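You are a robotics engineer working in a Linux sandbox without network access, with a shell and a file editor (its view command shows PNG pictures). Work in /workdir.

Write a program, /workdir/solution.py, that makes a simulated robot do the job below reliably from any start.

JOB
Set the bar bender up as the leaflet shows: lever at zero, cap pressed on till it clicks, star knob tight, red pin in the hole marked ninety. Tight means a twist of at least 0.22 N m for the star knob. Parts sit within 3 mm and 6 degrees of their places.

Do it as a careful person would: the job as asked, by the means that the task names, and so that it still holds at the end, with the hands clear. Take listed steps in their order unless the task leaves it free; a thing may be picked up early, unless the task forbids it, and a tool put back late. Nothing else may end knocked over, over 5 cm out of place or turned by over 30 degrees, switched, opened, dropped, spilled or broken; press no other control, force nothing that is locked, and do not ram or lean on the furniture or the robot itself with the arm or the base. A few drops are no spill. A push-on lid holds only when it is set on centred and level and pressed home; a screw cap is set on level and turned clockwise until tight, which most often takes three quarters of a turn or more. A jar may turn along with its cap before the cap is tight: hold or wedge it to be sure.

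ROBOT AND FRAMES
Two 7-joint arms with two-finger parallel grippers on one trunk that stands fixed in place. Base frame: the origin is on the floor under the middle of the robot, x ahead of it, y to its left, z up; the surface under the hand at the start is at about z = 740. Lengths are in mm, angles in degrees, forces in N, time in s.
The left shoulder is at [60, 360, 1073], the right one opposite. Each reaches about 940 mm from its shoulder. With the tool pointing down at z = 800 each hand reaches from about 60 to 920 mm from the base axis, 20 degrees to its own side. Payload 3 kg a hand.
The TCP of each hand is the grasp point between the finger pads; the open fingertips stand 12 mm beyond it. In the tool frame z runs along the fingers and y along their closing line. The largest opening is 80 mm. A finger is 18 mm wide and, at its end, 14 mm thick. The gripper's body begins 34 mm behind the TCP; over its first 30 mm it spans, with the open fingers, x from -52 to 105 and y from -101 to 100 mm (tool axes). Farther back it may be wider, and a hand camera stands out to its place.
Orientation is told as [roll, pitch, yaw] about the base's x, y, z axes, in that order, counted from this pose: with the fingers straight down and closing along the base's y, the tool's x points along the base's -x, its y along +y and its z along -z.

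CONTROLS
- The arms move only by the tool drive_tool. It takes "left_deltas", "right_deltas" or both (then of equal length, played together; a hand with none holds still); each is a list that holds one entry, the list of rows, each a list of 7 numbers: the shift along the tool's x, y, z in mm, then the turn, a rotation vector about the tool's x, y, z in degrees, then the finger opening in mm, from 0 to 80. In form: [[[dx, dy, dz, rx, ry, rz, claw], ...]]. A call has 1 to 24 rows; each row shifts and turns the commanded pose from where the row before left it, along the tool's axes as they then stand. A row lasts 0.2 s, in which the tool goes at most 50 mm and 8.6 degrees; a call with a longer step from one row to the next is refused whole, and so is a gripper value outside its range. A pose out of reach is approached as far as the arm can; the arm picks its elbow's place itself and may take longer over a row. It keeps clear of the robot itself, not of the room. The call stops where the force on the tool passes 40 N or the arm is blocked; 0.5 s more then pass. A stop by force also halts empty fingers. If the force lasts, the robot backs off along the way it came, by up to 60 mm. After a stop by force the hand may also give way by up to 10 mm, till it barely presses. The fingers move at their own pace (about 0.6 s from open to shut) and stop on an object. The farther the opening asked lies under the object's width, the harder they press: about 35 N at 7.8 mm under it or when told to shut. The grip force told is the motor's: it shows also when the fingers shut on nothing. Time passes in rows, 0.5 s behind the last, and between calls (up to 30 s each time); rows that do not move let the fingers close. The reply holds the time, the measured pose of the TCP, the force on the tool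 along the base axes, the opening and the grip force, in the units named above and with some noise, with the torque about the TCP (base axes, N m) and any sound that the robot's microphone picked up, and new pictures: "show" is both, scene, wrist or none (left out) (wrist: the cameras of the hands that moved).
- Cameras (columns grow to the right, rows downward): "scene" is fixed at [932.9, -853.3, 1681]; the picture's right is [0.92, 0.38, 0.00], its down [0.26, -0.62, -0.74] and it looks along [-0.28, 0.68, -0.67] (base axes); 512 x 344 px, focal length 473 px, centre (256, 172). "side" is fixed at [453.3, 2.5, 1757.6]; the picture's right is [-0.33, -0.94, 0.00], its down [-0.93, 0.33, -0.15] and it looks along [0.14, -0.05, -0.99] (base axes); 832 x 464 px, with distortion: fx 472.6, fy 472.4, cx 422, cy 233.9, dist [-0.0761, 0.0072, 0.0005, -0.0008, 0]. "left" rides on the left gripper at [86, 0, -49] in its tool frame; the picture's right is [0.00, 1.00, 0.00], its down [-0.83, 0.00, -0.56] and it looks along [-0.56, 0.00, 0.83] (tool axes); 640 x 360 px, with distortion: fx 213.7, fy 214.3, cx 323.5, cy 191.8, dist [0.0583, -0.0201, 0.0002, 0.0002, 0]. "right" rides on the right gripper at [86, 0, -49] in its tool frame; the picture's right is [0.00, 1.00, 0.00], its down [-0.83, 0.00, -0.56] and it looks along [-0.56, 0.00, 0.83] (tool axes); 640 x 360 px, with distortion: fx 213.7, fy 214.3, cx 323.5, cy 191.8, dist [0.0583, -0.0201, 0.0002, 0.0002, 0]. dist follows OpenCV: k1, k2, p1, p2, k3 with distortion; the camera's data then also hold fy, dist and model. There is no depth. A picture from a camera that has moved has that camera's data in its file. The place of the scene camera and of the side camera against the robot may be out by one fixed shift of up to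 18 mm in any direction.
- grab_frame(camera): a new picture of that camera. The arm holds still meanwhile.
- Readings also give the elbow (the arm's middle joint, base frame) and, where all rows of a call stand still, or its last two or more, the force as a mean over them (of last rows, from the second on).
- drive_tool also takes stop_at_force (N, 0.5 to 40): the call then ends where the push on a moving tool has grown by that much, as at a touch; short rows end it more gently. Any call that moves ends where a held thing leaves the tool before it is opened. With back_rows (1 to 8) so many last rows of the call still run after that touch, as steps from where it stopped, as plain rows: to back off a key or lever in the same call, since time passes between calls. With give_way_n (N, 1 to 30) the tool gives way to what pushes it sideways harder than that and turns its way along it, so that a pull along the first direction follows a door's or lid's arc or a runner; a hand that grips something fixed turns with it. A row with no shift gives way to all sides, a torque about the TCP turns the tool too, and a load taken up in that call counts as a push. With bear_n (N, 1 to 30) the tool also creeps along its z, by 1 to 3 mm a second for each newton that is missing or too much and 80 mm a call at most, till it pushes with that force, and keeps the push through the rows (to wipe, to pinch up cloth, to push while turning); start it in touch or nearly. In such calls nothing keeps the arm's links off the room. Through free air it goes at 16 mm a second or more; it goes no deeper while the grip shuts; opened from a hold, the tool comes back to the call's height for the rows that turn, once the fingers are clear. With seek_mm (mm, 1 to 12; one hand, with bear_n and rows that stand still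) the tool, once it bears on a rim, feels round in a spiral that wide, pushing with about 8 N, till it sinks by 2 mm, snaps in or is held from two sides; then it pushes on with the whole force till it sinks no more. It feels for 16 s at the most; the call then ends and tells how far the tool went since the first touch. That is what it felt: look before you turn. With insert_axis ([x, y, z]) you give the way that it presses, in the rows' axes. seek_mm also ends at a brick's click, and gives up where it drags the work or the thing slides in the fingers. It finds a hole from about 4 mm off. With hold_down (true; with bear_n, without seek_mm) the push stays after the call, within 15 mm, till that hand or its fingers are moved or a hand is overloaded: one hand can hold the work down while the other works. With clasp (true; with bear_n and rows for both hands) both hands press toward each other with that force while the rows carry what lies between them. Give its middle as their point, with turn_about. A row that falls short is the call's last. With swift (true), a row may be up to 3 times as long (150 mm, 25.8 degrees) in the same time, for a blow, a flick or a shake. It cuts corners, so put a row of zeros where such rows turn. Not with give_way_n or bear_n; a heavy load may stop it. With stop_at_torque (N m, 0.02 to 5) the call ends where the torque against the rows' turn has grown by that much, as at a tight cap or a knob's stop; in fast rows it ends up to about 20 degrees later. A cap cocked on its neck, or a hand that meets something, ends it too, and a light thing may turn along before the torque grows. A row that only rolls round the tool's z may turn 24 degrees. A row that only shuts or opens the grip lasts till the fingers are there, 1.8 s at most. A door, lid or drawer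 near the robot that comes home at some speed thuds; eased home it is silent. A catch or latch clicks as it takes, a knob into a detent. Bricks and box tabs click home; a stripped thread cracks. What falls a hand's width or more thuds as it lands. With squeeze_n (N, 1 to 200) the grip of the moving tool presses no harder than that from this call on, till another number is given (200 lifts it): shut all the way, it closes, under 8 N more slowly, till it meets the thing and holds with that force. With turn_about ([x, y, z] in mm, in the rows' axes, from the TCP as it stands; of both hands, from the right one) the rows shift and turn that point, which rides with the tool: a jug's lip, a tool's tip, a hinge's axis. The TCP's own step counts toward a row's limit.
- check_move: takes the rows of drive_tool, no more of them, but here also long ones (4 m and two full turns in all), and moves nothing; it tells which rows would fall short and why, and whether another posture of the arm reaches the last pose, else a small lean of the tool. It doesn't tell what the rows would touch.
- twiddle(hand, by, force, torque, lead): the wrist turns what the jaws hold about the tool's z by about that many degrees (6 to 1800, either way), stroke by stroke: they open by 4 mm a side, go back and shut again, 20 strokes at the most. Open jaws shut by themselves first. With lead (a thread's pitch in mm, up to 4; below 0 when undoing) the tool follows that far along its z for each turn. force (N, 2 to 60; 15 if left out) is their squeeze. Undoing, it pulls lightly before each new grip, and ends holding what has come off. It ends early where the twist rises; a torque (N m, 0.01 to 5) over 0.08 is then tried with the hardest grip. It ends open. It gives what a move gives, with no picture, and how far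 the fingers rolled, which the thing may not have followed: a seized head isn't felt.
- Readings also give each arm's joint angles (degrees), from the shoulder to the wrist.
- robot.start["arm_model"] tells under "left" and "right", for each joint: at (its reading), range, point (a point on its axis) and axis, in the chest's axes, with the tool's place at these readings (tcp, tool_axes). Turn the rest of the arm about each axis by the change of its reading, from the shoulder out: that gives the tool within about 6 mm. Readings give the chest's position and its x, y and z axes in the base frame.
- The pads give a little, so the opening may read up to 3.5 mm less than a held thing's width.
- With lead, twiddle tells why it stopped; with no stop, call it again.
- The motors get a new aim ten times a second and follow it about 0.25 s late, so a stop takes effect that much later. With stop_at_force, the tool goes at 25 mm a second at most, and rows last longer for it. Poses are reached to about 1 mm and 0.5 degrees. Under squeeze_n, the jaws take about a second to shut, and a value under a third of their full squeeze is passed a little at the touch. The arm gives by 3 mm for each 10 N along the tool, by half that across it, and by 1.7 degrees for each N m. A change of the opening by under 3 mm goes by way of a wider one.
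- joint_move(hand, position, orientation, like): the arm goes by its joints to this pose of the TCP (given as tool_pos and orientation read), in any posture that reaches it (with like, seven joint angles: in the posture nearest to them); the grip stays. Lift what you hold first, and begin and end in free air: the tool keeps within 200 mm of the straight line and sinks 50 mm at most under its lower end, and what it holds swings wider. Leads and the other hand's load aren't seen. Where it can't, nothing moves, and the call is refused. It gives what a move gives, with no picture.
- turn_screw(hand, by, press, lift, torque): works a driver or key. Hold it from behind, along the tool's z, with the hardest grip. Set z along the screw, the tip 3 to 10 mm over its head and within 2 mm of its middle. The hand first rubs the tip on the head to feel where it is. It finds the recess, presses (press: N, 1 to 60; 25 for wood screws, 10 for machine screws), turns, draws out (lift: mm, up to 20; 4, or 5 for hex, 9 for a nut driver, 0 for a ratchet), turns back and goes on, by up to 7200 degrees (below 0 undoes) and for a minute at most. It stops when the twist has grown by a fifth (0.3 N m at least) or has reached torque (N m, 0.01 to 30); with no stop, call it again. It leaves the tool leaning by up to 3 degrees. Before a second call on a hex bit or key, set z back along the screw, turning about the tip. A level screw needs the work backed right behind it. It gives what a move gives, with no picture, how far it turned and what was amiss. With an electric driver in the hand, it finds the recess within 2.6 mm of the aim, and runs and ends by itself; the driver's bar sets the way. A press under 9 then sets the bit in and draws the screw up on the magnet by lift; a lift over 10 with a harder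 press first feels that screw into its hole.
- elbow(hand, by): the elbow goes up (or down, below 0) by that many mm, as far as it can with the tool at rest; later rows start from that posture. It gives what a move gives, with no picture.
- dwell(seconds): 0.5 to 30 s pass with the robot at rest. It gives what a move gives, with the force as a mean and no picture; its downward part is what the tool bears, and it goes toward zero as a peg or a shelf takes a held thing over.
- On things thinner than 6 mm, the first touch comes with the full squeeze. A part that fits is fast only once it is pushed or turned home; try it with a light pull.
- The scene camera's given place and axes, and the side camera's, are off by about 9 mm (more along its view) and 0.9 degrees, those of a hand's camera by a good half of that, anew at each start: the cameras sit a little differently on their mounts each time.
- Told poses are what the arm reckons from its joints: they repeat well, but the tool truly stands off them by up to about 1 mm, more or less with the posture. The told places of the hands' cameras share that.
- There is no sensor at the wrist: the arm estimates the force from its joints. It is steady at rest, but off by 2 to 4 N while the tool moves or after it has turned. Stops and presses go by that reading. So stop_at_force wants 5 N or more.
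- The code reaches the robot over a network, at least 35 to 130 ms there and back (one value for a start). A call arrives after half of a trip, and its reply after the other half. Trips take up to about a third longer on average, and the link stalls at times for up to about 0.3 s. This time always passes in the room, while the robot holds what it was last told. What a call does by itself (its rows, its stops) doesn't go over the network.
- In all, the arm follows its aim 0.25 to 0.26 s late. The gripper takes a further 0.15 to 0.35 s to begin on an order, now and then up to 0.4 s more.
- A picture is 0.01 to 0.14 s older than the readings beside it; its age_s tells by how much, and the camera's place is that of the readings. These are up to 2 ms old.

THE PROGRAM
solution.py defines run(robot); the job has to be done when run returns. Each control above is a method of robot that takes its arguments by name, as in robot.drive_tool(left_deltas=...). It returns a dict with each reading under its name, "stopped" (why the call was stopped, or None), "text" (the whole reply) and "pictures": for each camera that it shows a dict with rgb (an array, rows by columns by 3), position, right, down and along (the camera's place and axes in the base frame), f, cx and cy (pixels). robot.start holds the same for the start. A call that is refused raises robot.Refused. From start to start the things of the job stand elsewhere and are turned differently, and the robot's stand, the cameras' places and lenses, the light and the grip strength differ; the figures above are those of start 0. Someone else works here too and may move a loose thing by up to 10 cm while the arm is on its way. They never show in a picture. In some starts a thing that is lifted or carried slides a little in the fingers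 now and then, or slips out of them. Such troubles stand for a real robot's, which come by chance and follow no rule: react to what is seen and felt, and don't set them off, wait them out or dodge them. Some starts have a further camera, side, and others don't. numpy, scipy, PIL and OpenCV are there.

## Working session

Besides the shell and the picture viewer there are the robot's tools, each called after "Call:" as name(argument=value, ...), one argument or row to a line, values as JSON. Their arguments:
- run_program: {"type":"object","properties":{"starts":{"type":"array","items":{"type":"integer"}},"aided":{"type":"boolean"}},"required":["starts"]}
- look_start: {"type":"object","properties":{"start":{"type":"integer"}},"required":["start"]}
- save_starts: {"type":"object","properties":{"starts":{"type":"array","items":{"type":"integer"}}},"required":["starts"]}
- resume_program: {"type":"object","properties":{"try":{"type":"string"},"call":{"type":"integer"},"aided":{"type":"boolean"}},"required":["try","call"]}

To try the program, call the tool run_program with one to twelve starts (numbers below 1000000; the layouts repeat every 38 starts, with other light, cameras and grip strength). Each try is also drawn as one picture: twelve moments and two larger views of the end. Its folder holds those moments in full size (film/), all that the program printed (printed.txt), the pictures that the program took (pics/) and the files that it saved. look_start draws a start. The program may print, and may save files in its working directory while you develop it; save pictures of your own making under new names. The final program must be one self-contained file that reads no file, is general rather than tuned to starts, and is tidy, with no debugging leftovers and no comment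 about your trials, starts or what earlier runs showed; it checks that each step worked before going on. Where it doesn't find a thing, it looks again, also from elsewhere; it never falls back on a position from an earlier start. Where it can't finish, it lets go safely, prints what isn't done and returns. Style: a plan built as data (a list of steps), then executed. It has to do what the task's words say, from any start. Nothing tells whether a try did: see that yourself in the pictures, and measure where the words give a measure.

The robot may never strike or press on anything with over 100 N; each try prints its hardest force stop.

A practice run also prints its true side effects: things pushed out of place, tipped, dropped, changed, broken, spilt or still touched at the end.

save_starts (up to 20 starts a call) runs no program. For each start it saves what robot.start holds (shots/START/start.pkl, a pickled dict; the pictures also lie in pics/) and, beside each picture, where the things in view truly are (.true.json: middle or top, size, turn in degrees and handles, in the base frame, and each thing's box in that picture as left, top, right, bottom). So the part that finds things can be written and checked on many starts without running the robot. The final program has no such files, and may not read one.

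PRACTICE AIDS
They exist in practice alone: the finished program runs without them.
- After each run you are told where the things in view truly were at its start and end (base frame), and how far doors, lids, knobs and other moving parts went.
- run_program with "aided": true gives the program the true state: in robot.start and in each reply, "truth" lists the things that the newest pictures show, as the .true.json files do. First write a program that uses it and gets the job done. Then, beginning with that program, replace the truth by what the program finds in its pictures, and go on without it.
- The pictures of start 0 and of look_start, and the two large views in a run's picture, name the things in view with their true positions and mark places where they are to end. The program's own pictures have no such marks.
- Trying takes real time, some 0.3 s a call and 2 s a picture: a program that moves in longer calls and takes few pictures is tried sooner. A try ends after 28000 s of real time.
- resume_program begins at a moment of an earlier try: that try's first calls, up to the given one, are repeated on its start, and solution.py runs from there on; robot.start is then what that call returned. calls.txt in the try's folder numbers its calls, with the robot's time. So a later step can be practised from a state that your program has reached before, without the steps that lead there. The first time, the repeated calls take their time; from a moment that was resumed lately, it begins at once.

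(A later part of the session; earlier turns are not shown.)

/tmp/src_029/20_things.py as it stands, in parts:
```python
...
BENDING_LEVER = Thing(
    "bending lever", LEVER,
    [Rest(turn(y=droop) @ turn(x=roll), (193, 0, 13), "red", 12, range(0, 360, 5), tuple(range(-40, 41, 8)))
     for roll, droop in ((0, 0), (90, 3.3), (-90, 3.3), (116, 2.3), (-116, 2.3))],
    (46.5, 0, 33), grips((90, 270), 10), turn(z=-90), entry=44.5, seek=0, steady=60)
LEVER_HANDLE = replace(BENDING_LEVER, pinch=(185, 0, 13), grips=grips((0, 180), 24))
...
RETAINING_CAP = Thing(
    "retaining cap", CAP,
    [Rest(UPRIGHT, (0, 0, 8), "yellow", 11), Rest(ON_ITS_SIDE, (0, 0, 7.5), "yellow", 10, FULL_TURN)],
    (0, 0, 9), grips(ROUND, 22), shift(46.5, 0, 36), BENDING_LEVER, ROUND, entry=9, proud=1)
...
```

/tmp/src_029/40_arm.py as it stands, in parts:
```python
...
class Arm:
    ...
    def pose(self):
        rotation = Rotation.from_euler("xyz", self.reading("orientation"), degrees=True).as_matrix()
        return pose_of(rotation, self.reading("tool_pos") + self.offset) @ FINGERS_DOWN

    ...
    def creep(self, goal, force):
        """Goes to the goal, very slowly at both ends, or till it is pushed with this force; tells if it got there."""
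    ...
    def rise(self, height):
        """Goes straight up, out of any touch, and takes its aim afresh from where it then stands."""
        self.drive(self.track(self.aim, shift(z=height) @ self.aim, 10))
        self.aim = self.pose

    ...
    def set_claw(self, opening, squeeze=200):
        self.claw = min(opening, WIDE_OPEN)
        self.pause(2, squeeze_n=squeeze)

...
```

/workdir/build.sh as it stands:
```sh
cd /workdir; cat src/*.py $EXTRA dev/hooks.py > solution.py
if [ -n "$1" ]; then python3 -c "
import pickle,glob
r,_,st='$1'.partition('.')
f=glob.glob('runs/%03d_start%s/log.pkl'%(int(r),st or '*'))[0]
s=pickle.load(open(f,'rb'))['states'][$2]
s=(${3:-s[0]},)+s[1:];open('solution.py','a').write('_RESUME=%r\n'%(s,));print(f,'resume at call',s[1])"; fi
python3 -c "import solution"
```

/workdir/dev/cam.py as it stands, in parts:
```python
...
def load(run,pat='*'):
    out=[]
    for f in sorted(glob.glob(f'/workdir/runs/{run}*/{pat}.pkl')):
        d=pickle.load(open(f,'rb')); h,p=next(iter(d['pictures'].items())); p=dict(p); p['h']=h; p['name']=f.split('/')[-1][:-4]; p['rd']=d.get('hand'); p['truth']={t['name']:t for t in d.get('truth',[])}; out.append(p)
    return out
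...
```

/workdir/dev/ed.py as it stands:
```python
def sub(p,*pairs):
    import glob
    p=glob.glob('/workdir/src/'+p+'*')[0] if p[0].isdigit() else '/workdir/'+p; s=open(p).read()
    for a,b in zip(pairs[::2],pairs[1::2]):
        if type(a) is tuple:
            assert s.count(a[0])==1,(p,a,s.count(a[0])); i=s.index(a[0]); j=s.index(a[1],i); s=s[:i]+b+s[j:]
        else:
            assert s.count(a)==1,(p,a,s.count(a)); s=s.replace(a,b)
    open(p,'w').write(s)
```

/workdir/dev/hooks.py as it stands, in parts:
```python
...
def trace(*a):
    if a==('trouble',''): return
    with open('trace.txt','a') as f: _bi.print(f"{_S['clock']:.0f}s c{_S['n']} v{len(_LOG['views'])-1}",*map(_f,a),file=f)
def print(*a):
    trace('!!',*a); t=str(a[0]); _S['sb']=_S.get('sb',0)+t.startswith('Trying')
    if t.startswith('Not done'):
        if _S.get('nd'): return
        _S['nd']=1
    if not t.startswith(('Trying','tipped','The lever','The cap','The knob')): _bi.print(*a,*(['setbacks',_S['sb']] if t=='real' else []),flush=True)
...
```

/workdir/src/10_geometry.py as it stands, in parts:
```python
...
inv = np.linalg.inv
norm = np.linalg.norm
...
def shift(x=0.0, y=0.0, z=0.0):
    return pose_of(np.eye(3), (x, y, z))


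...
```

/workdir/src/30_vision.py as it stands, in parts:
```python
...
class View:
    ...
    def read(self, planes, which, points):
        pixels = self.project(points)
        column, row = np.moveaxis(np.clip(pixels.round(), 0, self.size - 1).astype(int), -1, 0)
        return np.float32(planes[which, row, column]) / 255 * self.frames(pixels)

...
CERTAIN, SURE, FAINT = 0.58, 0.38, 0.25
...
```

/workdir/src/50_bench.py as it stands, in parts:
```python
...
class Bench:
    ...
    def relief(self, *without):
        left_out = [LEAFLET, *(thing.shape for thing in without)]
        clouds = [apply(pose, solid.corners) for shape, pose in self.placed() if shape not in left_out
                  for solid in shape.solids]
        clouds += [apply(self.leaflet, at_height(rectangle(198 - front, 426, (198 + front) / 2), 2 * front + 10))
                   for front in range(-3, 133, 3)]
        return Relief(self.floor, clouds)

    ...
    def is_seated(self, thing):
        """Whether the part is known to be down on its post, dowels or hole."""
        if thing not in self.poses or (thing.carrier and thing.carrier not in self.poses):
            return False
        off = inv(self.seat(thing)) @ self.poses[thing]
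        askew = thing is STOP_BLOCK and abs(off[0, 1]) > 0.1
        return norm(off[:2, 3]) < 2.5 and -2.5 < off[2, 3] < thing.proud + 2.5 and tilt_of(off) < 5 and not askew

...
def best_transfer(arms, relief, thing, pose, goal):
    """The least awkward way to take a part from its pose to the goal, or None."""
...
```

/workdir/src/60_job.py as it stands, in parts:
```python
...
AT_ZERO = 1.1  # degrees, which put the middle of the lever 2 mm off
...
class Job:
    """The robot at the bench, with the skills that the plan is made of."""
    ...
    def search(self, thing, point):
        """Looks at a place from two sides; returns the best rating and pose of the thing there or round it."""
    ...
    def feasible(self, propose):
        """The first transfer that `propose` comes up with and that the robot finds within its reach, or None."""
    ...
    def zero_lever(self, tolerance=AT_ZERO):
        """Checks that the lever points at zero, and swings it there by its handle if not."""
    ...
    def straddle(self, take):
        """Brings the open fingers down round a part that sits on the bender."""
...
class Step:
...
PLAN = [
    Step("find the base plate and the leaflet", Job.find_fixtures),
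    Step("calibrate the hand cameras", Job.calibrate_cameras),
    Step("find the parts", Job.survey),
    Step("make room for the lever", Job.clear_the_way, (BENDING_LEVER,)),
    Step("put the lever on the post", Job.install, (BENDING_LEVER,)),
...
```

View /workdir/v/a.png

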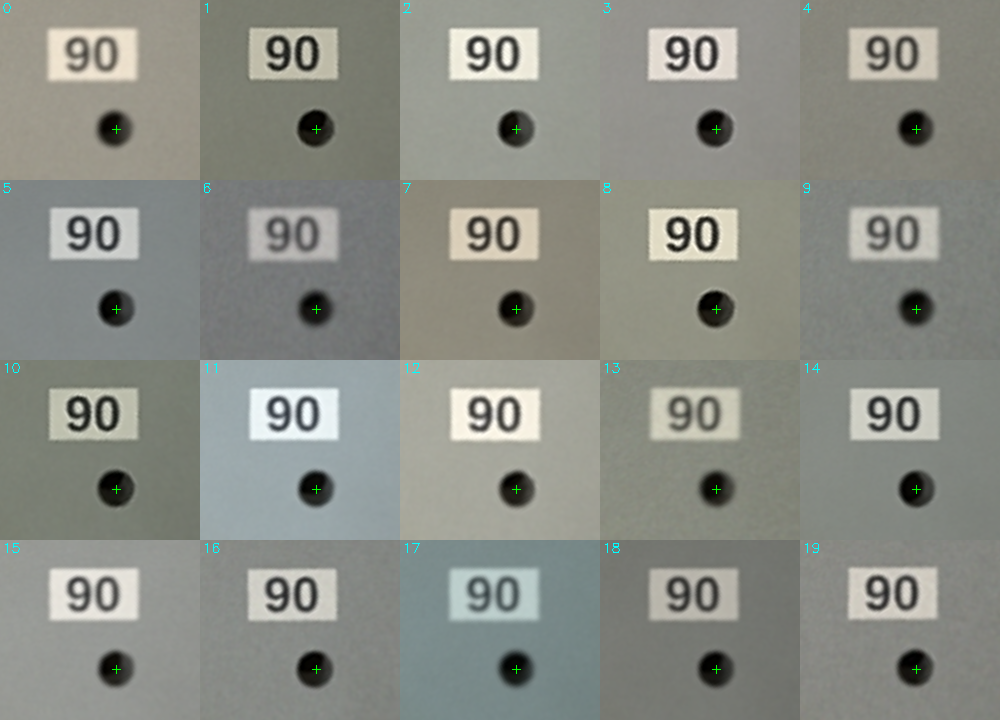

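```bash
cd /workdir/dev && cat > t22.py <<'EOF'
import glob,os,pickle,re,numpy as np
n=0
for d in sorted(glob.glob('/workdir/runs/0[123]*_start*')):
    if not os.path.exists(d+'/log.pkl') or not os.path.exists(d+'/trace.txt'): continue
    tr=open(d+'/trace.txt').read()
    if '== step 0' not in tr: continue
    L=pickle.load(open(d+'/log.pkl','rb'));steps=[(int(m[1]),m[2]) for m in re.finditer(r'\d+s c(\d+) v-?\d+ == step \d+ (.*)',tr)]
    last={};touched=set();n+=1
    for e in L['views']:
        if e['hold']: touched.add(e['hold'][0])
        for k,t in e['truth'].items():
            if k in last and k not in touched and np.linalg.norm(np.subtract(t['centre'],last[k][0]))>12:
                grips=[int(m[1]) for m in re.finditer(r'\d+s c(\d+) v-?\d+ grip',tr) if last[k][1]<=int(m[1])<=e['n']]
                if not grips: print(os.path.basename(d),k,np.round(np.subtract(t['centre'],last[k][0])),'calls',last[k][1],e['n'],'|',[s for c,s in steps if c<e['n']][-1][:34])
            last[k]=(t['centre'],e['n'])
print(n)
EOF
python3 t22.py
```

```text
020_start9 counter roller [ 13. -82.   0.] calls 64 67 | tip counter roller
022_start10 counter roller [10. 67.  0.] calls 66 69 | put the counter roller on the leve
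022_start12 stop block [66. 11.  0.] calls 195 202 | put the stop block on its dowels
022_start16 star knob [-52.  19.   0.] calls 180 183 | put the star knob on the post
023_start13 bending lever [55.  9.  0.] calls 36 42 | put the lever on the post
023_start7 retaining cap [-50.  20.   0.] calls 148 151 | tip retaining cap
024_start10 bending lever [-71. -44.   0.] calls 62 70 | put the lever on the post
024_start7 bending lever [-49.  21.   0.] calls 36 42 | put the lever on the post
026_start38 counter roller [21. 72.  0.] calls 70 73 | put the counter roller on the leve
026_start40 retaining cap [ 16. -55.   0.] calls 89 92 | put the cap on the stud
026_start41 forming roll [-88.  -4.   0.] calls 119 122 | put the forming roll on the post
026_start46 retaining cap [-28. -65.   0.] calls 89 92 | put the cap on the stud
026_start53 forming roll [-8. 62.  0.] calls 111 117 | put the forming roll on the post
027_start19 retaining cap [-30.  52.   0.] calls 174 177 | put the cap on the stud
027_start7 counter roller [36. 38.  0.] calls 82 85 | tip counter roller
028_start11 forming roll [95. -8.  0.] calls 235 238 | tip forming roll
028_start9 counter roller [30. 58.  0.] calls 83 86 | tip counter roller
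029_start44 bending lever [ 77. -34.   0.] calls 38 44 | put the lever on the post
029_start50 star knob [-47. -24.   0.] calls 162 165 | put the star knob on the post
029_start54 bending lever [72. 37.  0.] calls 38 44 | put the lever on the post
029_start56 forming roll [-53.   0.   0.] calls 122 125 | put the forming roll on the post
033_start79 forming roll [ 56. -19.   0.] calls 135 138 | put the forming roll on the post
033_start84 retaining cap [ 17. -53.   0.] calls 98 101 | put the cap on the stud
034_start120 retaining cap [72. -4.  0.] calls 364 367 | put the cap on the stud
034_start120 retaining cap [  4. -13.  -4.] calls 391 405 | put the cap on the stud
034_start124 counter roller [ 566. -531.   -1.] calls 77 79 | put the counter roller on the leve
93
```

```bash
cd /workdir && python3 dev/final.py && python3 -c "import solution" && cp solution.py dev/final_candidate_2.py && grep -nE "open\(|pickle|import " solution.py; (python3 -m pyflakes solution.py || true) 2>&1 | head
```

```text
unused local find_fixture score
unused local find_fixture score
unused [] lines 1989 long []
7:import itertools
8:import math
9:from dataclasses import dataclass, replace
10:from functools import cached_property, lru_cache, partial
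11:from typing import Callable
13:import cv2
14:import numpy as np
15:from scipy.ndimage import gaussian_filter1d
16:from scipy.spatial import ConvexHull
17:from scipy.spatial.transform import Rotation
python3.13: No module named pyflakes
```

Call:
run_program(
  starts=[94,95],
)

```text
start 94: the program ran to its end; ended at 737 s after 278 calls; force stops 0; side effects: none; picture: runs/035_start94/film.png
truly, at the start (base frame, mm): bending lever middle [673.0, -145.0, 762.0], turned 5.0 degrees; counter roller middle [865.0, 116.0, 753.0], turned 71.0 degrees; forming roll middle [542.0, 317.0, 753.0], turned 13.0 degrees; nylon washer middle [719.0, 309.0, 744.0], turned -106.0 degrees; stop block middle [586.0, -315.0, 758.0], turned 63.0 degrees; angle pin middle [836.0, -216.0, 768.0], turned -42.0 degrees; retaining cap middle [571.0, 227.0, 747.0], turned -92.0 degrees; star knob middle [706.0, 452.0, 754.0], turned -180.0 degrees; pin block middle [755.0, -270.0, 755.0], turned -90.0 degrees
truly, at the end (base frame, mm): bending lever middle [706.0, -26.0, 778.0], turned -89.0 degrees; counter roller middle [706.0, 34.0, 779.0], turned 121.0 degrees; forming roll middle [705.0, 80.0, 779.0], turned 13.0 degrees; nylon washer middle [705.0, 80.0, 796.0], turned -106.0 degrees; stop block middle [647.0, 37.0, 774.0], turned -90.0 degrees; angle pin middle [772.0, 100.0, 768.0], turned -22.0 degrees; retaining cap middle [706.0, 33.0, 800.0], turned -92.0 degrees; star knob middle [705.0, 80.0, 815.0], turned 153.0 degrees
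The lever stands 0.4 degrees from zero.
The cap has clicked.
The knob stands a twist of at least 0.42 N m.
The lever stands 0.8 degrees from zero.
The lever stands 0.9 degrees from zero.
The bar bender is set up.

start 95: the program ran to its end; ended at 683 s after 253 calls; force stops 0; side effects: none; picture: runs/035_start95/film.png
truly, at the start (base frame, mm): bending lever middle [569.0, -270.0, 762.0], turned 3.0 degrees; counter roller middle [574.0, 200.0, 753.0], turned 45.0 degrees; forming roll middle [504.0, -77.0, 753.0], turned -59.0 degrees; nylon washer middle [689.0, 212.0, 744.0], turned -85.0 degrees; stop block middle [559.0, -417.0, 758.0], turned -15.0 degrees; angle pin middle [840.0, -327.0, 768.0], turned -106.0 degrees; retaining cap middle [603.0, 283.0, 747.0], turned -137.0 degrees; star knob middle [774.0, 267.0, 754.0], turned -32.0 degrees; pin block middle [705.0, -370.0, 755.0], turned -90.0 degrees; leaflet middle [907.0, 3.0, 873.0], turned -94.0 degrees
truly, at the end (base frame, mm): bending lever middle [656.0, -126.0, 778.0], turned -90.0 degrees; counter roller middle [655.0, -66.0, 779.0], turned 46.0 degrees; forming roll middle [655.0, -20.0, 779.0], turned -9.0 degrees; nylon washer middle [655.0, -19.0, 796.0], turned -85.0 degrees; stop block middle [597.0, -63.0, 774.0], turned 91.0 degrees; angle pin middle [722.0, 1.0, 768.0], turned -106.0 degrees; retaining cap middle [655.0, -67.0, 800.0], turned -138.0 degrees; star knob middle [655.0, -20.0, 815.0], turned -58.0 degrees
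The lever stands 0.2 degrees from zero.
The cap has clicked.
The knob stands a twist of at least 0.36 N m.
The lever stands 0.2 degrees from zero.
The bar bender is set up.
```

```bash
cd /workdir/dev && cat > t23.py <<'EOF'
import glob,os,pickle,re,numpy as np
for d in sorted(glob.glob('/workdir/runs/02[269]_start*')+glob.glob('/workdir/runs/03[34]_start*')):
    tr=open(d+'/trace.txt').read()
    L=pickle.load(open(d+'/log.pkl','rb'));steps=[(int(m[1]),int(m[2])) for m in re.finditer(r'\d+s c(\d+) v-?\d+ == step (\d+)',tr)]
    last={}
    for e in L['views']:
        t=e['truth'].get('bending lever')
        if t and e['n']: last[[s for c,s in steps if c<e['n']][-1]]=t['centre'][0]-5-round((L['plate'][0,3]-5)/50)*50
    print(os.path.basename(d).ljust(13),' '.join('%5.1f'%last[k] if k in last else '     ' for k in range(4,17)))
EOF
echo "               lever  zero roller  cap press  roll  wash  knob tight block   pin  zero  insp"; python3 t23.py
```

```text
               lever  zero roller  cap press  roll  wash  knob tight block   pin  zero  insp
022_start10    -2.0  -2.0  -2.0  -2.0  -2.0  -2.0  -2.0  -2.0  -2.0  -2.0  -2.0  -2.0  -2.0
022_start11     0.0   0.0   0.0   0.0   0.0   0.0   0.0   0.0   0.0   0.0   0.0   0.0   0.0
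022_start12     0.0   0.0   0.0   0.0   0.0   0.0   0.0   0.0   0.0   0.0   0.0   0.0   0.0
022_start16     0.0   0.0   0.0   0.0   0.0   0.0   0.0   0.0   0.0   0.0   0.0   0.0   0.0
022_start17     1.0   1.0   1.0   1.0   1.0   1.0   1.0   1.0   1.0   1.0   1.0   1.0   1.0
022_start18     0.0   0.0   0.0   0.0   0.0   0.0   0.0   0.0   0.0   0.0   0.0   0.0   0.0
022_start7      0.0   0.0   0.0   0.0   0.0   0.0   0.0   0.0   0.0   0.0   0.0   0.0   0.0
026_start38    -1.0  -1.0  -1.0  -1.0  -1.0  -1.0  -1.0  -1.0  -1.0  -1.0  -1.0  -1.0  -1.0
026_start39    -1.0  -1.0   0.0   0.0   0.0   0.0   0.0   0.0   0.0   0.0   0.0   0.0   0.0
026_start40     0.0   0.0   0.0   0.0   0.0   0.0   0.0   0.0   0.0   0.0   0.0   0.0   0.0
026_start41     0.0   0.0   0.0   0.0   0.0   0.0   0.0   0.0   0.0   0.0   0.0   0.0   0.0
026_start42     0.0   0.0   0.0   0.0   0.0   0.0   0.0   0.0   0.0   0.0   0.0   0.0   0.0
026_start46     0.0   0.0   0.0   0.0   0.0   0.0   0.0   0.0   0.0   0.0   0.0   0.0   0.0
026_start52     0.0   0.0   0.0   0.0   0.0   0.0   0.0   0.0   0.0   0.0   0.0   0.0   0.0
026_start53     0.0   0.0   0.0   0.0   0.0   0.0   0.0   0.0   0.0   0.0   0.0   0.0   0.0
029_start43     0.0   0.0   0.0   0.0   0.0   0.0   0.0   0.0   0.0   0.0   0.0   0.0   0.0
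029_start44    -1.0  -1.0  -1.0  -1.0  -1.0  -1.0  -1.0  -1.0  -1.0  -1.0  -1.0  -1.0  -1.0
029_start45     2.0   0.0   0.0   0.0   0.0   0.0   0.0                                    
029_start47     0.0   0.0   0.0   0.0   0.0   0.0   0.0   0.0   0.0   0.0   0.0   0.0   0.0
029_start48    -1.0  -1.0  -1.0  -1.0  -1.0  -1.0  -1.0  -1.0  -1.0  -1.0  -1.0  -1.0  -1.0
029_start49    -1.0  -1.0  -1.0  -1.0  -1.0  -1.0  -1.0  -1.0  -1.0  -1.0  -1.0  -1.0  -1.0
029_start50     0.0   0.0   0.0   0.0   0.0   0.0   0.0   0.0   0.0   0.0   0.0   0.0   0.0
029_start51     0.0   0.0   0.0   0.0   0.0   0.0   0.0   0.0   0.0   0.0   0.0   0.0   0.0
029_start54     0.0   0.0   0.0   0.0   0.0   0.0   0.0   0.0   0.0   0.0   0.0   0.0   0.0
029_start55     0.0   0.0   0.0   0.0   0.0   0.0   0.0   0.0   0.0   0.0   0.0   0.0   0.0
029_start56     0.0   0.0   1.0   1.0   1.0   1.0   1.0   1.0   1.0   1.0   1.0   1.0   1.0
029_start57     0.0   0.0   0.0   0.0   1.0   1.0   1.0   1.0   1.0   1.0   1.0   1.0   1.0
033_start77     0.0   0.0   0.0   0.0   0.0   0.0   0.0   0.0   0.0   0.0   0.0   0.0   0.0
033_start79     0.0   0.0   0.0   0.0   0.0   0.0   0.0   0.0   0.0   0.0   0.0   0.0   0.0
033_start81     1.0  -1.0  -1.0  -1.0  -1.0  -1.0  -1.0  -1.0  -1.0  -1.0  -1.0  -1.0  -1.0
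033_start82    -1.0   0.0   0.0   0.0   0.0   0.0   0.0   0.0   0.0   0.0   0.0   0.0   0.0
033_start84    -1.0  -1.0  -2.0  -2.0  -1.0  -1.0  -1.0  -1.0  -1.0  -1.0  -1.0  -1.0  -1.0
033_start86     0.0   0.0   0.0   0.0   0.0   0.0   0.0   0.0   0.0   0.0   0.0   0.0   0.0
033_start87     0.0   0.0   0.0   0.0   0.0   0.0   0.0   0.0   0.0   0.0   0.0   0.0   0.0
033_start89    -1.0  -1.0  -1.0   4.0   4.0   4.0   4.0   4.0   4.0   4.0   0.0   0.0   0.0
033_start90     0.0   0.0  -1.0  -1.0   0.0   0.0   0.0   0.0   0.0   0.0   0.0   0.0   0.0
033_start91     0.0   0.0   0.0   0.0   1.0   1.0   1.0   1.0   1.0   1.0   1.0   1.0   1.0
033_start92     0.0   0.0   0.0   0.0   0.0   0.0   0.0   0.0   0.0   0.0   0.0   0.0   0.0
033_start93     0.0   0.0   0.0   0.0   0.0   0.0   0.0   0.0   0.0   0.0   0.0   0.0   0.0
034_start115   -1.0  -1.0   0.0   0.0   0.0   0.0   0.0   0.0   0.0   0.0   0.0   0.0   0.0
034_start117    0.0   0.0   0.0   0.0   0.0   0.0   0.0   0.0   0.0   0.0   0.0   0.0   0.0
034_start119   -2.0   0.0   0.0   0.0   0.0  -1.0  -1.0  -1.0  -1.0  -1.0  -1.0  -1.0  -1.0
034_start120    0.0   0.0   0.0   0.0   0.0   0.0   0.0   0.0   0.0   0.0                  
034_start122    1.0   1.0   1.0   1.0   1.0   1.0   1.0   1.0   1.0   1.0   1.0   1.0   1.0
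034_start124    0.0   0.0   0.0                                                            
```

```bash
cd /workdir && sed -n '/== step 7/,/== step 9/p' runs/033_start89/trace.txt | cut -c1-220; grep -n "swung\|lever stands" runs/033_start89/trace.txt | cut -c1-150; grep -h "swung" -A2 runs/03[34]*/trace.txt | cut -c1-130
```

```text
226s c81 v27 == step 7 put the cap on the stud
226s c81 v27 plan left 3.67 <668.9 433.2 755.0 yaw -0.0 lean 0 v> 40 <754.7 -15.2 807.0 yaw -0.0 lean 0 v>
238s c89 v28 follow retaining cap 0.85 0.85 [-0.09 -0.31 0 0 0 0] E[-0.2 1.9 0.6]
243s c92 v29 follow retaining cap 0.86 0.86 [0.31 0.01 0 0 0 0] E[0.1 1.9 0.6]
248s c94 v29 grip 21.30 22 19.4 [0.56 0.46 5.24]
256s c97 v30 hold 0.57 [0.01 0.38 -0.42 0.04 -0.06 0] 21.30 E[0.0 1.1 0.8] plate [0.14 0.42 -0.21]
261s c100 v30 line [0.33 -0.12 0.42 -0.14 -0.26 0.12]
263s c101 v30   * drive_tool {'stop_at_force': 8} row 7 (left hand): touch {} [2.6, 0.5, 1.4] [-0.14, 0.21, 0.14] 21.30
263s c101 v30 down [0.33 -0.52 6.42 -0.14 -0.26 0.12] [2.60 0.50 1.40]
268s c102 v30   * drive_tool {'bear_n': 10, 'seek_mm': 4.0} row 3 (left hand): it sank and bears again, or is held from two sides {'the left tool went since the first touch': [1.9, 0.3, -1.2], 'heard': 'snap'} [-0.1, 0.5
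268s c102 v30 seek [2.53 -0.22 -0.58 -0.04 0.04 -0.38]
272s c105 v31 on seat retaining cap 0.73 0.63 [0.30 0.10 2.08 0 0 0] E[-2.0 0.9 1.6]
272s c105 v31 == step 8 press the cap till it clicks
294s c112 v31 press [-0.12 0.16 -2.27 -0.02 -0.36 0] [-7.60 -3.30 14.00]
299s c115 v32 on seat retaining cap 0.52 0.68 [2.33 -0.52 1.05 2.05 -4.78 -0.09] E[-0.6 -0.0 0.6 tilt 5/0]
303s c117 v33 on seat retaining cap 0.63 0.66 [2.61 -0.29 0.14 0.02 -1.46 0] E[0.1 0.5 -0.3 tilt 1/0]
309s c119 v34 on seat retaining cap 0.54 0.63 [2.28 -0.54 0.31 -1.18 0.11 0] E[-0.0 0.4 -0.1 tilt 1/0]
309s c119 v34 !! The cap has clicked.
309s c119 v34 == step 9 put the forming roll on the post
29:190s c61 v23 !! The lever stands 0.1 degrees from zero.
117:725s c264 v58 swung [5.18 0.49 -0.07 0.31 -0.40 1.31] [-3.10 1.10 1.60]
120:752s c278 v60 swung [1.01 0.27 0.13 0.20 -0.30 0.21] [16.70 4.30 -0.10]
122:761s c282 v62 !! The lever stands 0.4 degrees from zero.
133:812s c308 v68 !! The lever stands 0.3 degrees from zero.
190s c71 v23 swung [-0.23 0.09 0.41 0 -0.20 0.02] [0.40 -1.50 -0.40]
198s c75 v25 on seat bending lever 0.87 0.68 [-0.13 0.01 0 0 0 -0.09] E[0.7 -0.1 -0.0 yaw -0.0]
198s c75 v25 !! The lever stands 0.1 degrees from zero.
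--
206s c73 v23 swung [0.35 0.43 -0.25 0 0.20 0.08] [-1.80 2.60 0]
215s c77 v25 on seat bending lever 0.85 0.66 [0.14 -0.32 0 0 0 0.30] E[-0.1 0.3 0.4 yaw 0.1]
215s c77 v25 !! The lever stands 0.3 degrees from zero.
--
199s c71 v23 swung [0.55 -0.29 0.06 -0.10 -0.20 0.07] [0.40 0.10 0.40]
209s c75 v25 on seat bending lever 0.86 0.66 [-0.18 0.25 0 0 0 0.30] E[0.2 0.1 0.1 yaw 0.4]
209s c75 v25 !! The lever stands 0.3 degrees from zero.
--
725s c264 v58 swung [5.18 0.49 -0.07 0.31 -0.40 1.31] [-3.10 1.10 1.60]
734s c268 v60 on seat bending lever 0.76 0.61 [-0.12 0.10 0 0 0 1.83] E[0.4 0.9 -0.3 yaw 0.9]
734s c268 v60 plan right 1.96 <761.0 -153.5 772.2 yaw 91.9 lean 0 v> 42 <755.2 -153.7 772.2 yaw 90.1 lean -0 v>
752s c278 v60 swung [1.01 0.27 0.13 0.20 -0.30 0.21] [16.70 4.30 -0.10]
761s c282 v62 on seat bending lever 0.79 0.61 [-0.21 0.10 0 0 0 0.42] E[0.7 0.9 -0.3 yaw 0.5]
761s c282 v62 !! The lever stands 0.4 degrees from zero.
--
187s c71 v23 swung [0.12 -0.09 -0.32 0.20 0.10 0.08] [-0.10 0.20 0.20]
196s c75 v25 on seat bending lever 0.81 0.62 [-0.37 -0.27 0 0 0 0.24] E[-0.1 -0.5 -0.1 yaw 0.4]
196s c75 v25 !! The lever stands 0.2 degrees from zero.
```

```bash
cd /workdir && python3 - <<'EOF'
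import glob,re,collections
C=collections.defaultdict(collections.Counter)
for f in sorted(glob.glob('runs/02[2-9]*/trace.txt')+glob.glob('runs/03*/trace.txt')):
    step=None;prev=''
    for l in open(f):
        m=re.search(r'== step \d+ (.*)',l)
        if m: step=m[1]
        m=re.match(r'\d+s c\d+ v\d+ (down|again|seek) ',l)
        if m:
            C[step][m[1]]+=1
            if m[1]!='down' and ('cap' in step or 'roller' in step): print(f.split('/')[1],step[:20],prev.split(' ',3)[3].strip()[:75],'|',l.split(' ',3)[3].strip()[:26])
            prev=l
for k,v in C.items(): print(k,dict(v))
EOF
```

```text
023_start10 put the cap on the s down [0.53 -0.42 8.23 0.03 -0.11 0.10] [0.50 -0.40 0.90] | seek [-0.37 0.68 -0.87 0.4
024_start6 put the cap on the s down [0.21 -0.37 3.00 -0.12 0.11 -0.09] [-0.60 -0.40 0.50] | again [-0.49 -0.17 1.70 -0
027_start14 put the cap on the s down [0.40 -0.14 8.49 0 0.27 0.04] [0 0.60 1.20] | seek [1.20 0.66 8.19 0.32 
027_start14 put the cap on the s down [1.78 -0.14 8.24 0.16 -0.11 -0.38] [0.30 -1.30 0.20] | seek [1.18 1.36 7.74 0.03 
027_start14 put the cap on the s down [-0.79 -0.50 8.08 -0.20 -0.20 -0.08] [-0.30 -1.40 0.60] | seek [-0.89 0.50 7.68 0.16
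027_start14 put the cap on the s down [1.00 1.50 8.15 0.17 -0.02 0.09] [0.60 0.60 2.10] | seek [0.70 2.50 7.75 -0.15
027_start14 put the cap on the s down [0.96 -1.57 8.03 -0.10 0.40 -0.05] [0.10 -0.90 0.80] | seek [1.06 -0.17 7.83 0.27
027_start14 put the cap on the s down [0.26 -0.66 8.20 0.02 0.20 0.02] [-0.20 0.70 -0.40] | seek [0.66 0.94 7.70 0.03 
027_start14 put the cap on the s down [1.37 -0.68 8.26 -0.10 -0.18 -0.21] [0.40 -0.30 0.30] | seek [1.67 1.32 7.86 -0.10
027_start14 put the cap on the s down [-0.71 -0.31 8.26 0.09 0.08 -0.06] [0 0.10 0.10] | seek [-1.01 0.19 7.96 0.26
027_start14 put the cap on the s down [0.86 1.28 8.01 -0.11 0.15 0.09] [-0.40 -1.10 1.60] | seek [1.66 2.28 7.71 0.03 
027_start14 put the cap on the s down [1.13 -1.16 8.18 0.08 0.05 -0.08] [0.10 0.20 1.60] | seek [1.63 -1.06 7.88 0.37
027_start14 put the cap on the s down [0.62 0.89 7.77 0.10 0.21 -0.18] [1.10 0 1.00] | seek [4.82 -2.51 5.07 0.08
027_start14 put the cap on the s down [1.30 0.19 8.47 0.02 0.05 0.25] [0.50 0.50 1.30] | seek [1.80 1.99 7.47 0.12 
027_start14 put the cap on the s down [-0.96 -0.32 10.43 -0.01 0.17 0.07] [0.80 0.50 0.30] | seek [-1.26 -0.72 9.03 -0.
027_start14 put the cap on the s down [-0.27 1.93 10.40 0.34 0.03 -0.17] [-0.70 1.00 0.60] | seek [3.83 2.43 6.30 0.61 
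027_start14 put the cap on the s down [0.35 -1.38 8.55 -0.11 0.07 0.08] [0.90 0.20 0.60] | seek [-1.15 1.12 7.05 0.20
027_start14 put the cap on the s down [0.48 0.25 8.33 0.06 0.12 -0.34] [-0.10 -0.10 1.00] | seek [1.08 1.85 8.03 0.07 
027_start14 put the cap on the s down [1.70 0.01 8.25 0.11 -0.03 -0.14] [-0.10 -0.20 0.90] | seek [2.40 1.51 7.65 0.07 
027_start14 put the cap on the s down [-1.14 -0.44 8.34 0.17 0.06 -0.06] [0.20 -1.10 0.30] | seek [-1.84 1.46 7.84 -0.0
027_start14 put the cap on the s down [0.66 1.02 8.09 0.31 -0.01 0.07] [0.10 -1.10 0.80] | seek [-2.04 2.22 7.19 0.03
027_start14 put the cap on the s down [0.77 -1.46 8.50 0.08 -0.02 -0.31] [1.30 0.40 1.60] | seek [0.37 -2.46 8.10 0.15
027_start14 put the cap on the s down [0.64 -0.36 8.38 0.26 0.08 -0.19] [0.30 -1.60 1.20] | seek [0.34 -0.06 8.08 0.07
027_start14 put the cap on the s down [1.33 -0.01 8.56 0.10 -0.10 0.01] [-0.20 0.20 1.20] | seek [2.03 1.39 8.06 -0.09
027_start14 put the cap on the s down [-0.74 -0.21 8.56 -0.12 -0.10 -0.33] [0.30 -0.10 0.60] | seek [-0.84 1.99 8.26 -0.1
027_start14 put the cap on the s down [0.56 0.96 8.27 -0.12 0.21 0.04] [-0.40 -0.20 0.90] | seek [1.26 2.16 8.47 0.24 
027_start14 put the cap on the s down [1.00 -2.03 8.28 0.07 -0.08 -0.06] [0.70 -0.20 1.90] | seek [0.60 0.37 8.28 -0.43
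027_start19 put the cap on the s down [0.08 -0.20 8.80 0.21 0.10 0.05] [1.00 -0.60 2.60] | seek [-0.32 -0.20 8.40 -0.
027_start19 put the cap on the s down [1.32 -0.63 8.97 0.16 -0.09 0.05] [1.50 -0.30 0.10] | seek [0.62 -0.83 8.37 -0.1
027_start19 put the cap on the s down [-0.64 -0.54 9.24 0.02 -0.10 -0.05] [-1.20 0.40 -2.50] | seek [1.06 0.06 8.74 -0.49
027_start19 put the cap on the s down [1.47 0.99 9.06 -0.35 0.06 0.05] [0.30 0.60 0] | seek [-0.53 1.19 8.76 -0.2
027_start19 put the cap on the s down [0.86 -1.74 9.22 0.33 -0.07 0.25] [0.70 0.40 1.10] | seek [-0.84 -1.84 8.82 0.1
033_start89 put the cap on the s down [0.33 -0.52 6.42 -0.14 -0.26 0.12] [2.60 0.50 1.40] | seek [2.53 -0.22 -0.58 -0.
put the lever on the post {'down': 75}
put the counter roller on the lever's stud {'down': 73}
put the cap on the stud {'down': 99, 'seek': 32, 'again': 1}
put the forming roll on the post {'down': 65, 'again': 2, 'seek': 2}
put the washer on the post {'down': 63, 'seek': 2}
put the star knob on the post {'down': 63, 'seek': 4, 'again': 1}
put the stop block on its dowels {'down': 63, 'seek': 4}
put the red pin in the hole marked 90 {'down': 59, 'seek': 13, 'again': 1}
```

```bash
cd /workdir/dev && python3 - <<'EOF'
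from ed import sub
sub('50','''        """Takes note of a sighting if it is good enough; tells if it is."""
        if rating > SURE:
            self.poses[thing] = pose
''','''        """Takes note of a sighting if it is good enough, and tells if it is. What the thing carries moves with it."""
        if rating > SURE:
            for rider in self.poses:
                if rider.carrier is thing and self.is_seated(rider):
                    self.poses[rider] = pose @ inv(self.poses[thing]) @ self.poses[rider]
            self.poses[thing] = pose
''')
sub('60','''            if bench.is_seated(thing):
                return
            if thing in bench.last_seen and thing is not BENDING_LEVER:
                self.zero_lever()  # a part that has fallen or jammed may have pushed it round
''','''            if thing in bench.last_seen and thing is not BENDING_LEVER and not bench.is_seated(thing):
                self.zero_lever(AT_ZERO)  # a part that has fallen or jammed may have pushed it round
            if bench.is_seated(thing):
                return
''','''    def zero_lever(self, tolerance=AT_ZERO):''','''    def zero_lever(self, tolerance=AT_ZERO / 2):''',
'''    Step("set the lever to zero", Job.zero_lever, (AT_ZERO / 2,)),''','''    Step("set the lever to zero", Job.zero_lever),''',
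'''    Step("press the cap till it clicks", Job.press_cap),''','''    Step("see that the lever is at zero before the cap is pressed", Job.zero_lever),
    Step("press the cap till it clicks", Job.press_cap),''',
'''    Step("tighten the star knob", Job.tighten_knob),''','''    Step("see that the lever is at zero before the knob is tightened", Job.zero_lever),
    Step("tighten the star knob", Job.tighten_knob),''',
'''    Step("see that the lever is still at zero", Job.zero_lever),''','''    Step("see that the lever is still at zero", Job.zero_lever, (AT_ZERO,)),''')
EOF
cat > x5.py <<'EOF'

_release=Job.release;_dragged=set()
def _rel(self,arm,opening):
    thing=arm.hold.thing;pose=arm.pose@arm.hold.pose
    if thing is RETAINING_CAP and thing not in _dragged and norm((pose-self.bench.seat(thing))[:3,3])<5:
        _dragged.add(thing);rng=np.random.default_rng(int(abs(self.bench.plate[0,3]*1e4)))
        d=rng.choice((-1,1))*rng.uniform(2.5,6);arm.creep(shift(x=d)@arm.aim,20);trace('DRAGGED',d)
    _release(self,arm,opening)
Job.release=_rel
_pc=Job.press_cap
def _press(self):
    _pc(self)
    seat=self.bench.seat(BENDING_LEVER);pose=self.bench.poses[BENDING_LEVER]
    t=self.feasible(lambda: best_transfer(self.arms,self.bench.relief(BENDING_LEVER),LEVER_HANDLE,pose,seat))
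    self.straddle(t.take);arm=t.take.arm;arm.set_claw(0);arm.creep(shift(x=7)@arm.aim,15);arm.set_claw(t.take.opening);arm.rise(50);trace('NUDGED')
[s for s in PLAN if s.skill is _pc][0].skill=_press
EOF
cd .. && EXTRA=dev/x5.py sh build.sh
```

```text
(no output)
```

Call:
run_program(
  starts=[114,116,121,127],
  aided=true,
)

```text
start 114: the program ran to its end; ended at 955 s after 364 calls; force stops 0; side effects: none; picture: runs/036_start114/film.png
truly, at the start (base frame, mm): bending lever middle [625.0, -267.0, 762.0], turned 11.0 degrees; counter roller middle [702.0, 167.0, 753.0], turned -43.0 degrees; forming roll middle [851.0, 225.0, 753.0], turned -112.0 degrees; nylon washer middle [555.0, 23.0, 744.0], turned -157.0 degrees; stop block middle [534.0, -75.0, 758.0], turned 88.0 degrees; angle pin middle [824.0, -286.0, 768.0], turned -168.0 degrees; retaining cap middle [613.0, 143.0, 747.0], turned 89.0 degrees; star knob middle [815.0, 139.0, 754.0], turned -99.0 degrees; pin block middle [755.0, -370.0, 755.0], turned -90.0 degrees
truly, at the end (base frame, mm): bending lever middle [705.0, -126.0, 778.0], turned -90.0 degrees; counter roller middle [705.0, -66.0, 779.0], turned -43.0 degrees; forming roll middle [705.0, -19.0, 779.0], turned -155.0 degrees; nylon washer middle [705.0, -19.0, 796.0], turned 161.0 degrees; stop block middle [647.0, -63.0, 774.0], turned 90.0 degrees; angle pin middle [772.0, 1.0, 768.0], turned -109.0 degrees; retaining cap middle [705.0, -66.0, 800.0], turned 84.0 degrees; star knob middle [705.0, -20.0, 815.0], turned -114.0 degrees
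The bar bender is set up.
real 945 cpu 156 MB 234 setbacks 2

start 116: the program ran to its end; ended at 824 s after 314 calls; force stops 0; side effects: none; picture: runs/036_start116/film.png
truly, at the start (base frame, mm): bending lever middle [603.0, -276.0, 762.0], turned -25.0 degrees; counter roller middle [733.0, 127.0, 753.0], turned -22.0 degrees; forming roll middle [657.0, 133.0, 753.0], turned 32.0 degrees; nylon washer middle [755.0, 285.0, 744.0], turned 18.0 degrees; stop block middle [674.0, -398.0, 758.0], turned 77.0 degrees; angle pin middle [844.0, -328.0, 768.0], turned 75.0 degrees; retaining cap middle [613.0, 291.0, 747.0], turned 160.0 degrees; star knob middle [791.0, 58.0, 755.0], turned -101.0 degrees; pin block middle [755.0, -420.0, 755.0], turned -90.0 degrees
truly, at the end (base frame, mm): bending lever middle [705.0, -176.0, 778.0], turned -90.0 degrees; counter roller middle [705.0, -117.0, 779.0], turned -61.0 degrees; forming roll middle [705.0, -70.0, 779.0], turned 28.0 degrees; nylon washer middle [705.0, -70.0, 796.0], turned 18.0 degrees; stop block middle [647.0, -113.0, 774.0], turned -90.0 degrees; angle pin middle [772.0, -49.0, 768.0], turned 75.0 degrees; retaining cap middle [705.0, -117.0, 801.0], turned 141.0 degrees; star knob middle [705.0, -70.0, 815.0], turned -99.0 degrees
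The bar bender is set up.
real 789 cpu 133 MB 237 setbacks 1

start 121: the program ran to its end; ended at 814 s after 321 calls; force stops 0; side effects: none; picture: runs/036_start121/film.png
truly, at the start (base frame, mm): bending lever middle [761.0, -186.0, 762.0], turned -3.0 degrees; counter roller middle [813.0, 346.0, 753.0], turned 166.0 degrees; forming roll middle [814.0, 427.0, 753.0], turned -124.0 degrees; nylon washer middle [734.0, 313.0, 744.0], turned 164.0 degrees; stop block middle [552.0, -178.0, 758.0], turned -134.0 degrees; angle pin middle [660.0, -243.0, 768.0], turned -173.0 degrees; retaining cap middle [740.0, 374.0, 747.0], turned -53.0 degrees; star knob middle [796.0, 235.0, 754.0], turned -102.0 degrees
truly, at the end (base frame, mm): bending lever middle [755.0, -76.0, 778.0], turned -90.0 degrees; counter roller middle [755.0, -16.0, 779.0], turned 166.0 degrees; forming roll middle [755.0, 31.0, 779.0], turned -126.0 degrees; nylon washer middle [755.0, 31.0, 796.0], turned 163.0 degrees; stop block middle [697.0, -12.0, 774.0], turned 90.0 degrees; angle pin middle [822.0, 51.0, 768.0], turned -143.0 degrees; retaining cap middle [755.0, -16.0, 800.0], turned -46.0 degrees; star knob middle [755.0, 30.0, 815.0], turned -131.0 degrees
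The bar bender is set up.
real 789 cpu 116 MB 233 setbacks 2

start 127: the program ran to its end; ended at 829 s after 315 calls; force stops 0; side effects: none; picture: runs/036_start127/film.png
truly, at the start (base frame, mm): bending lever middle [629.0, -223.0, 762.0], turned 6.0 degrees; counter roller middle [586.0, 8.0, 753.0], turned -150.0 degrees; forming roll middle [558.0, 363.0, 753.0], turned -59.0 degrees; nylon washer middle [785.0, 364.0, 744.0], turned -53.0 degrees; stop block middle [623.0, -120.0, 758.0], turned -103.0 degrees; angle pin middle [730.0, -362.0, 768.0], turned 56.0 degrees; retaining cap middle [669.0, 431.0, 747.0], turned 4.0 degrees; star knob middle [777.0, 293.0, 754.0], turned -98.0 degrees; pin block middle [805.0, -320.0, 755.0], turned -90.0 degrees
truly, at the end (base frame, mm): bending lever middle [755.0, -76.0, 778.0], turned -90.0 degrees; counter roller middle [755.0, -16.0, 779.0], turned -151.0 degrees; forming roll middle [755.0, 30.0, 779.0], turned -61.0 degrees; nylon washer middle [755.0, 30.0, 796.0], turned -35.0 degrees; stop block middle [697.0, -13.0, 774.0], turned 90.0 degrees; angle pin middle [822.0, 51.0, 768.0], turned 95.0 degrees; retaining cap middle [755.0, -17.0, 801.0], turned 4.0 degrees; star knob middle [755.0, 30.0, 815.0], turned -117.0 degrees
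The bar bender is set up.
real 797 cpu 111 MB 236 setbacks 0
```

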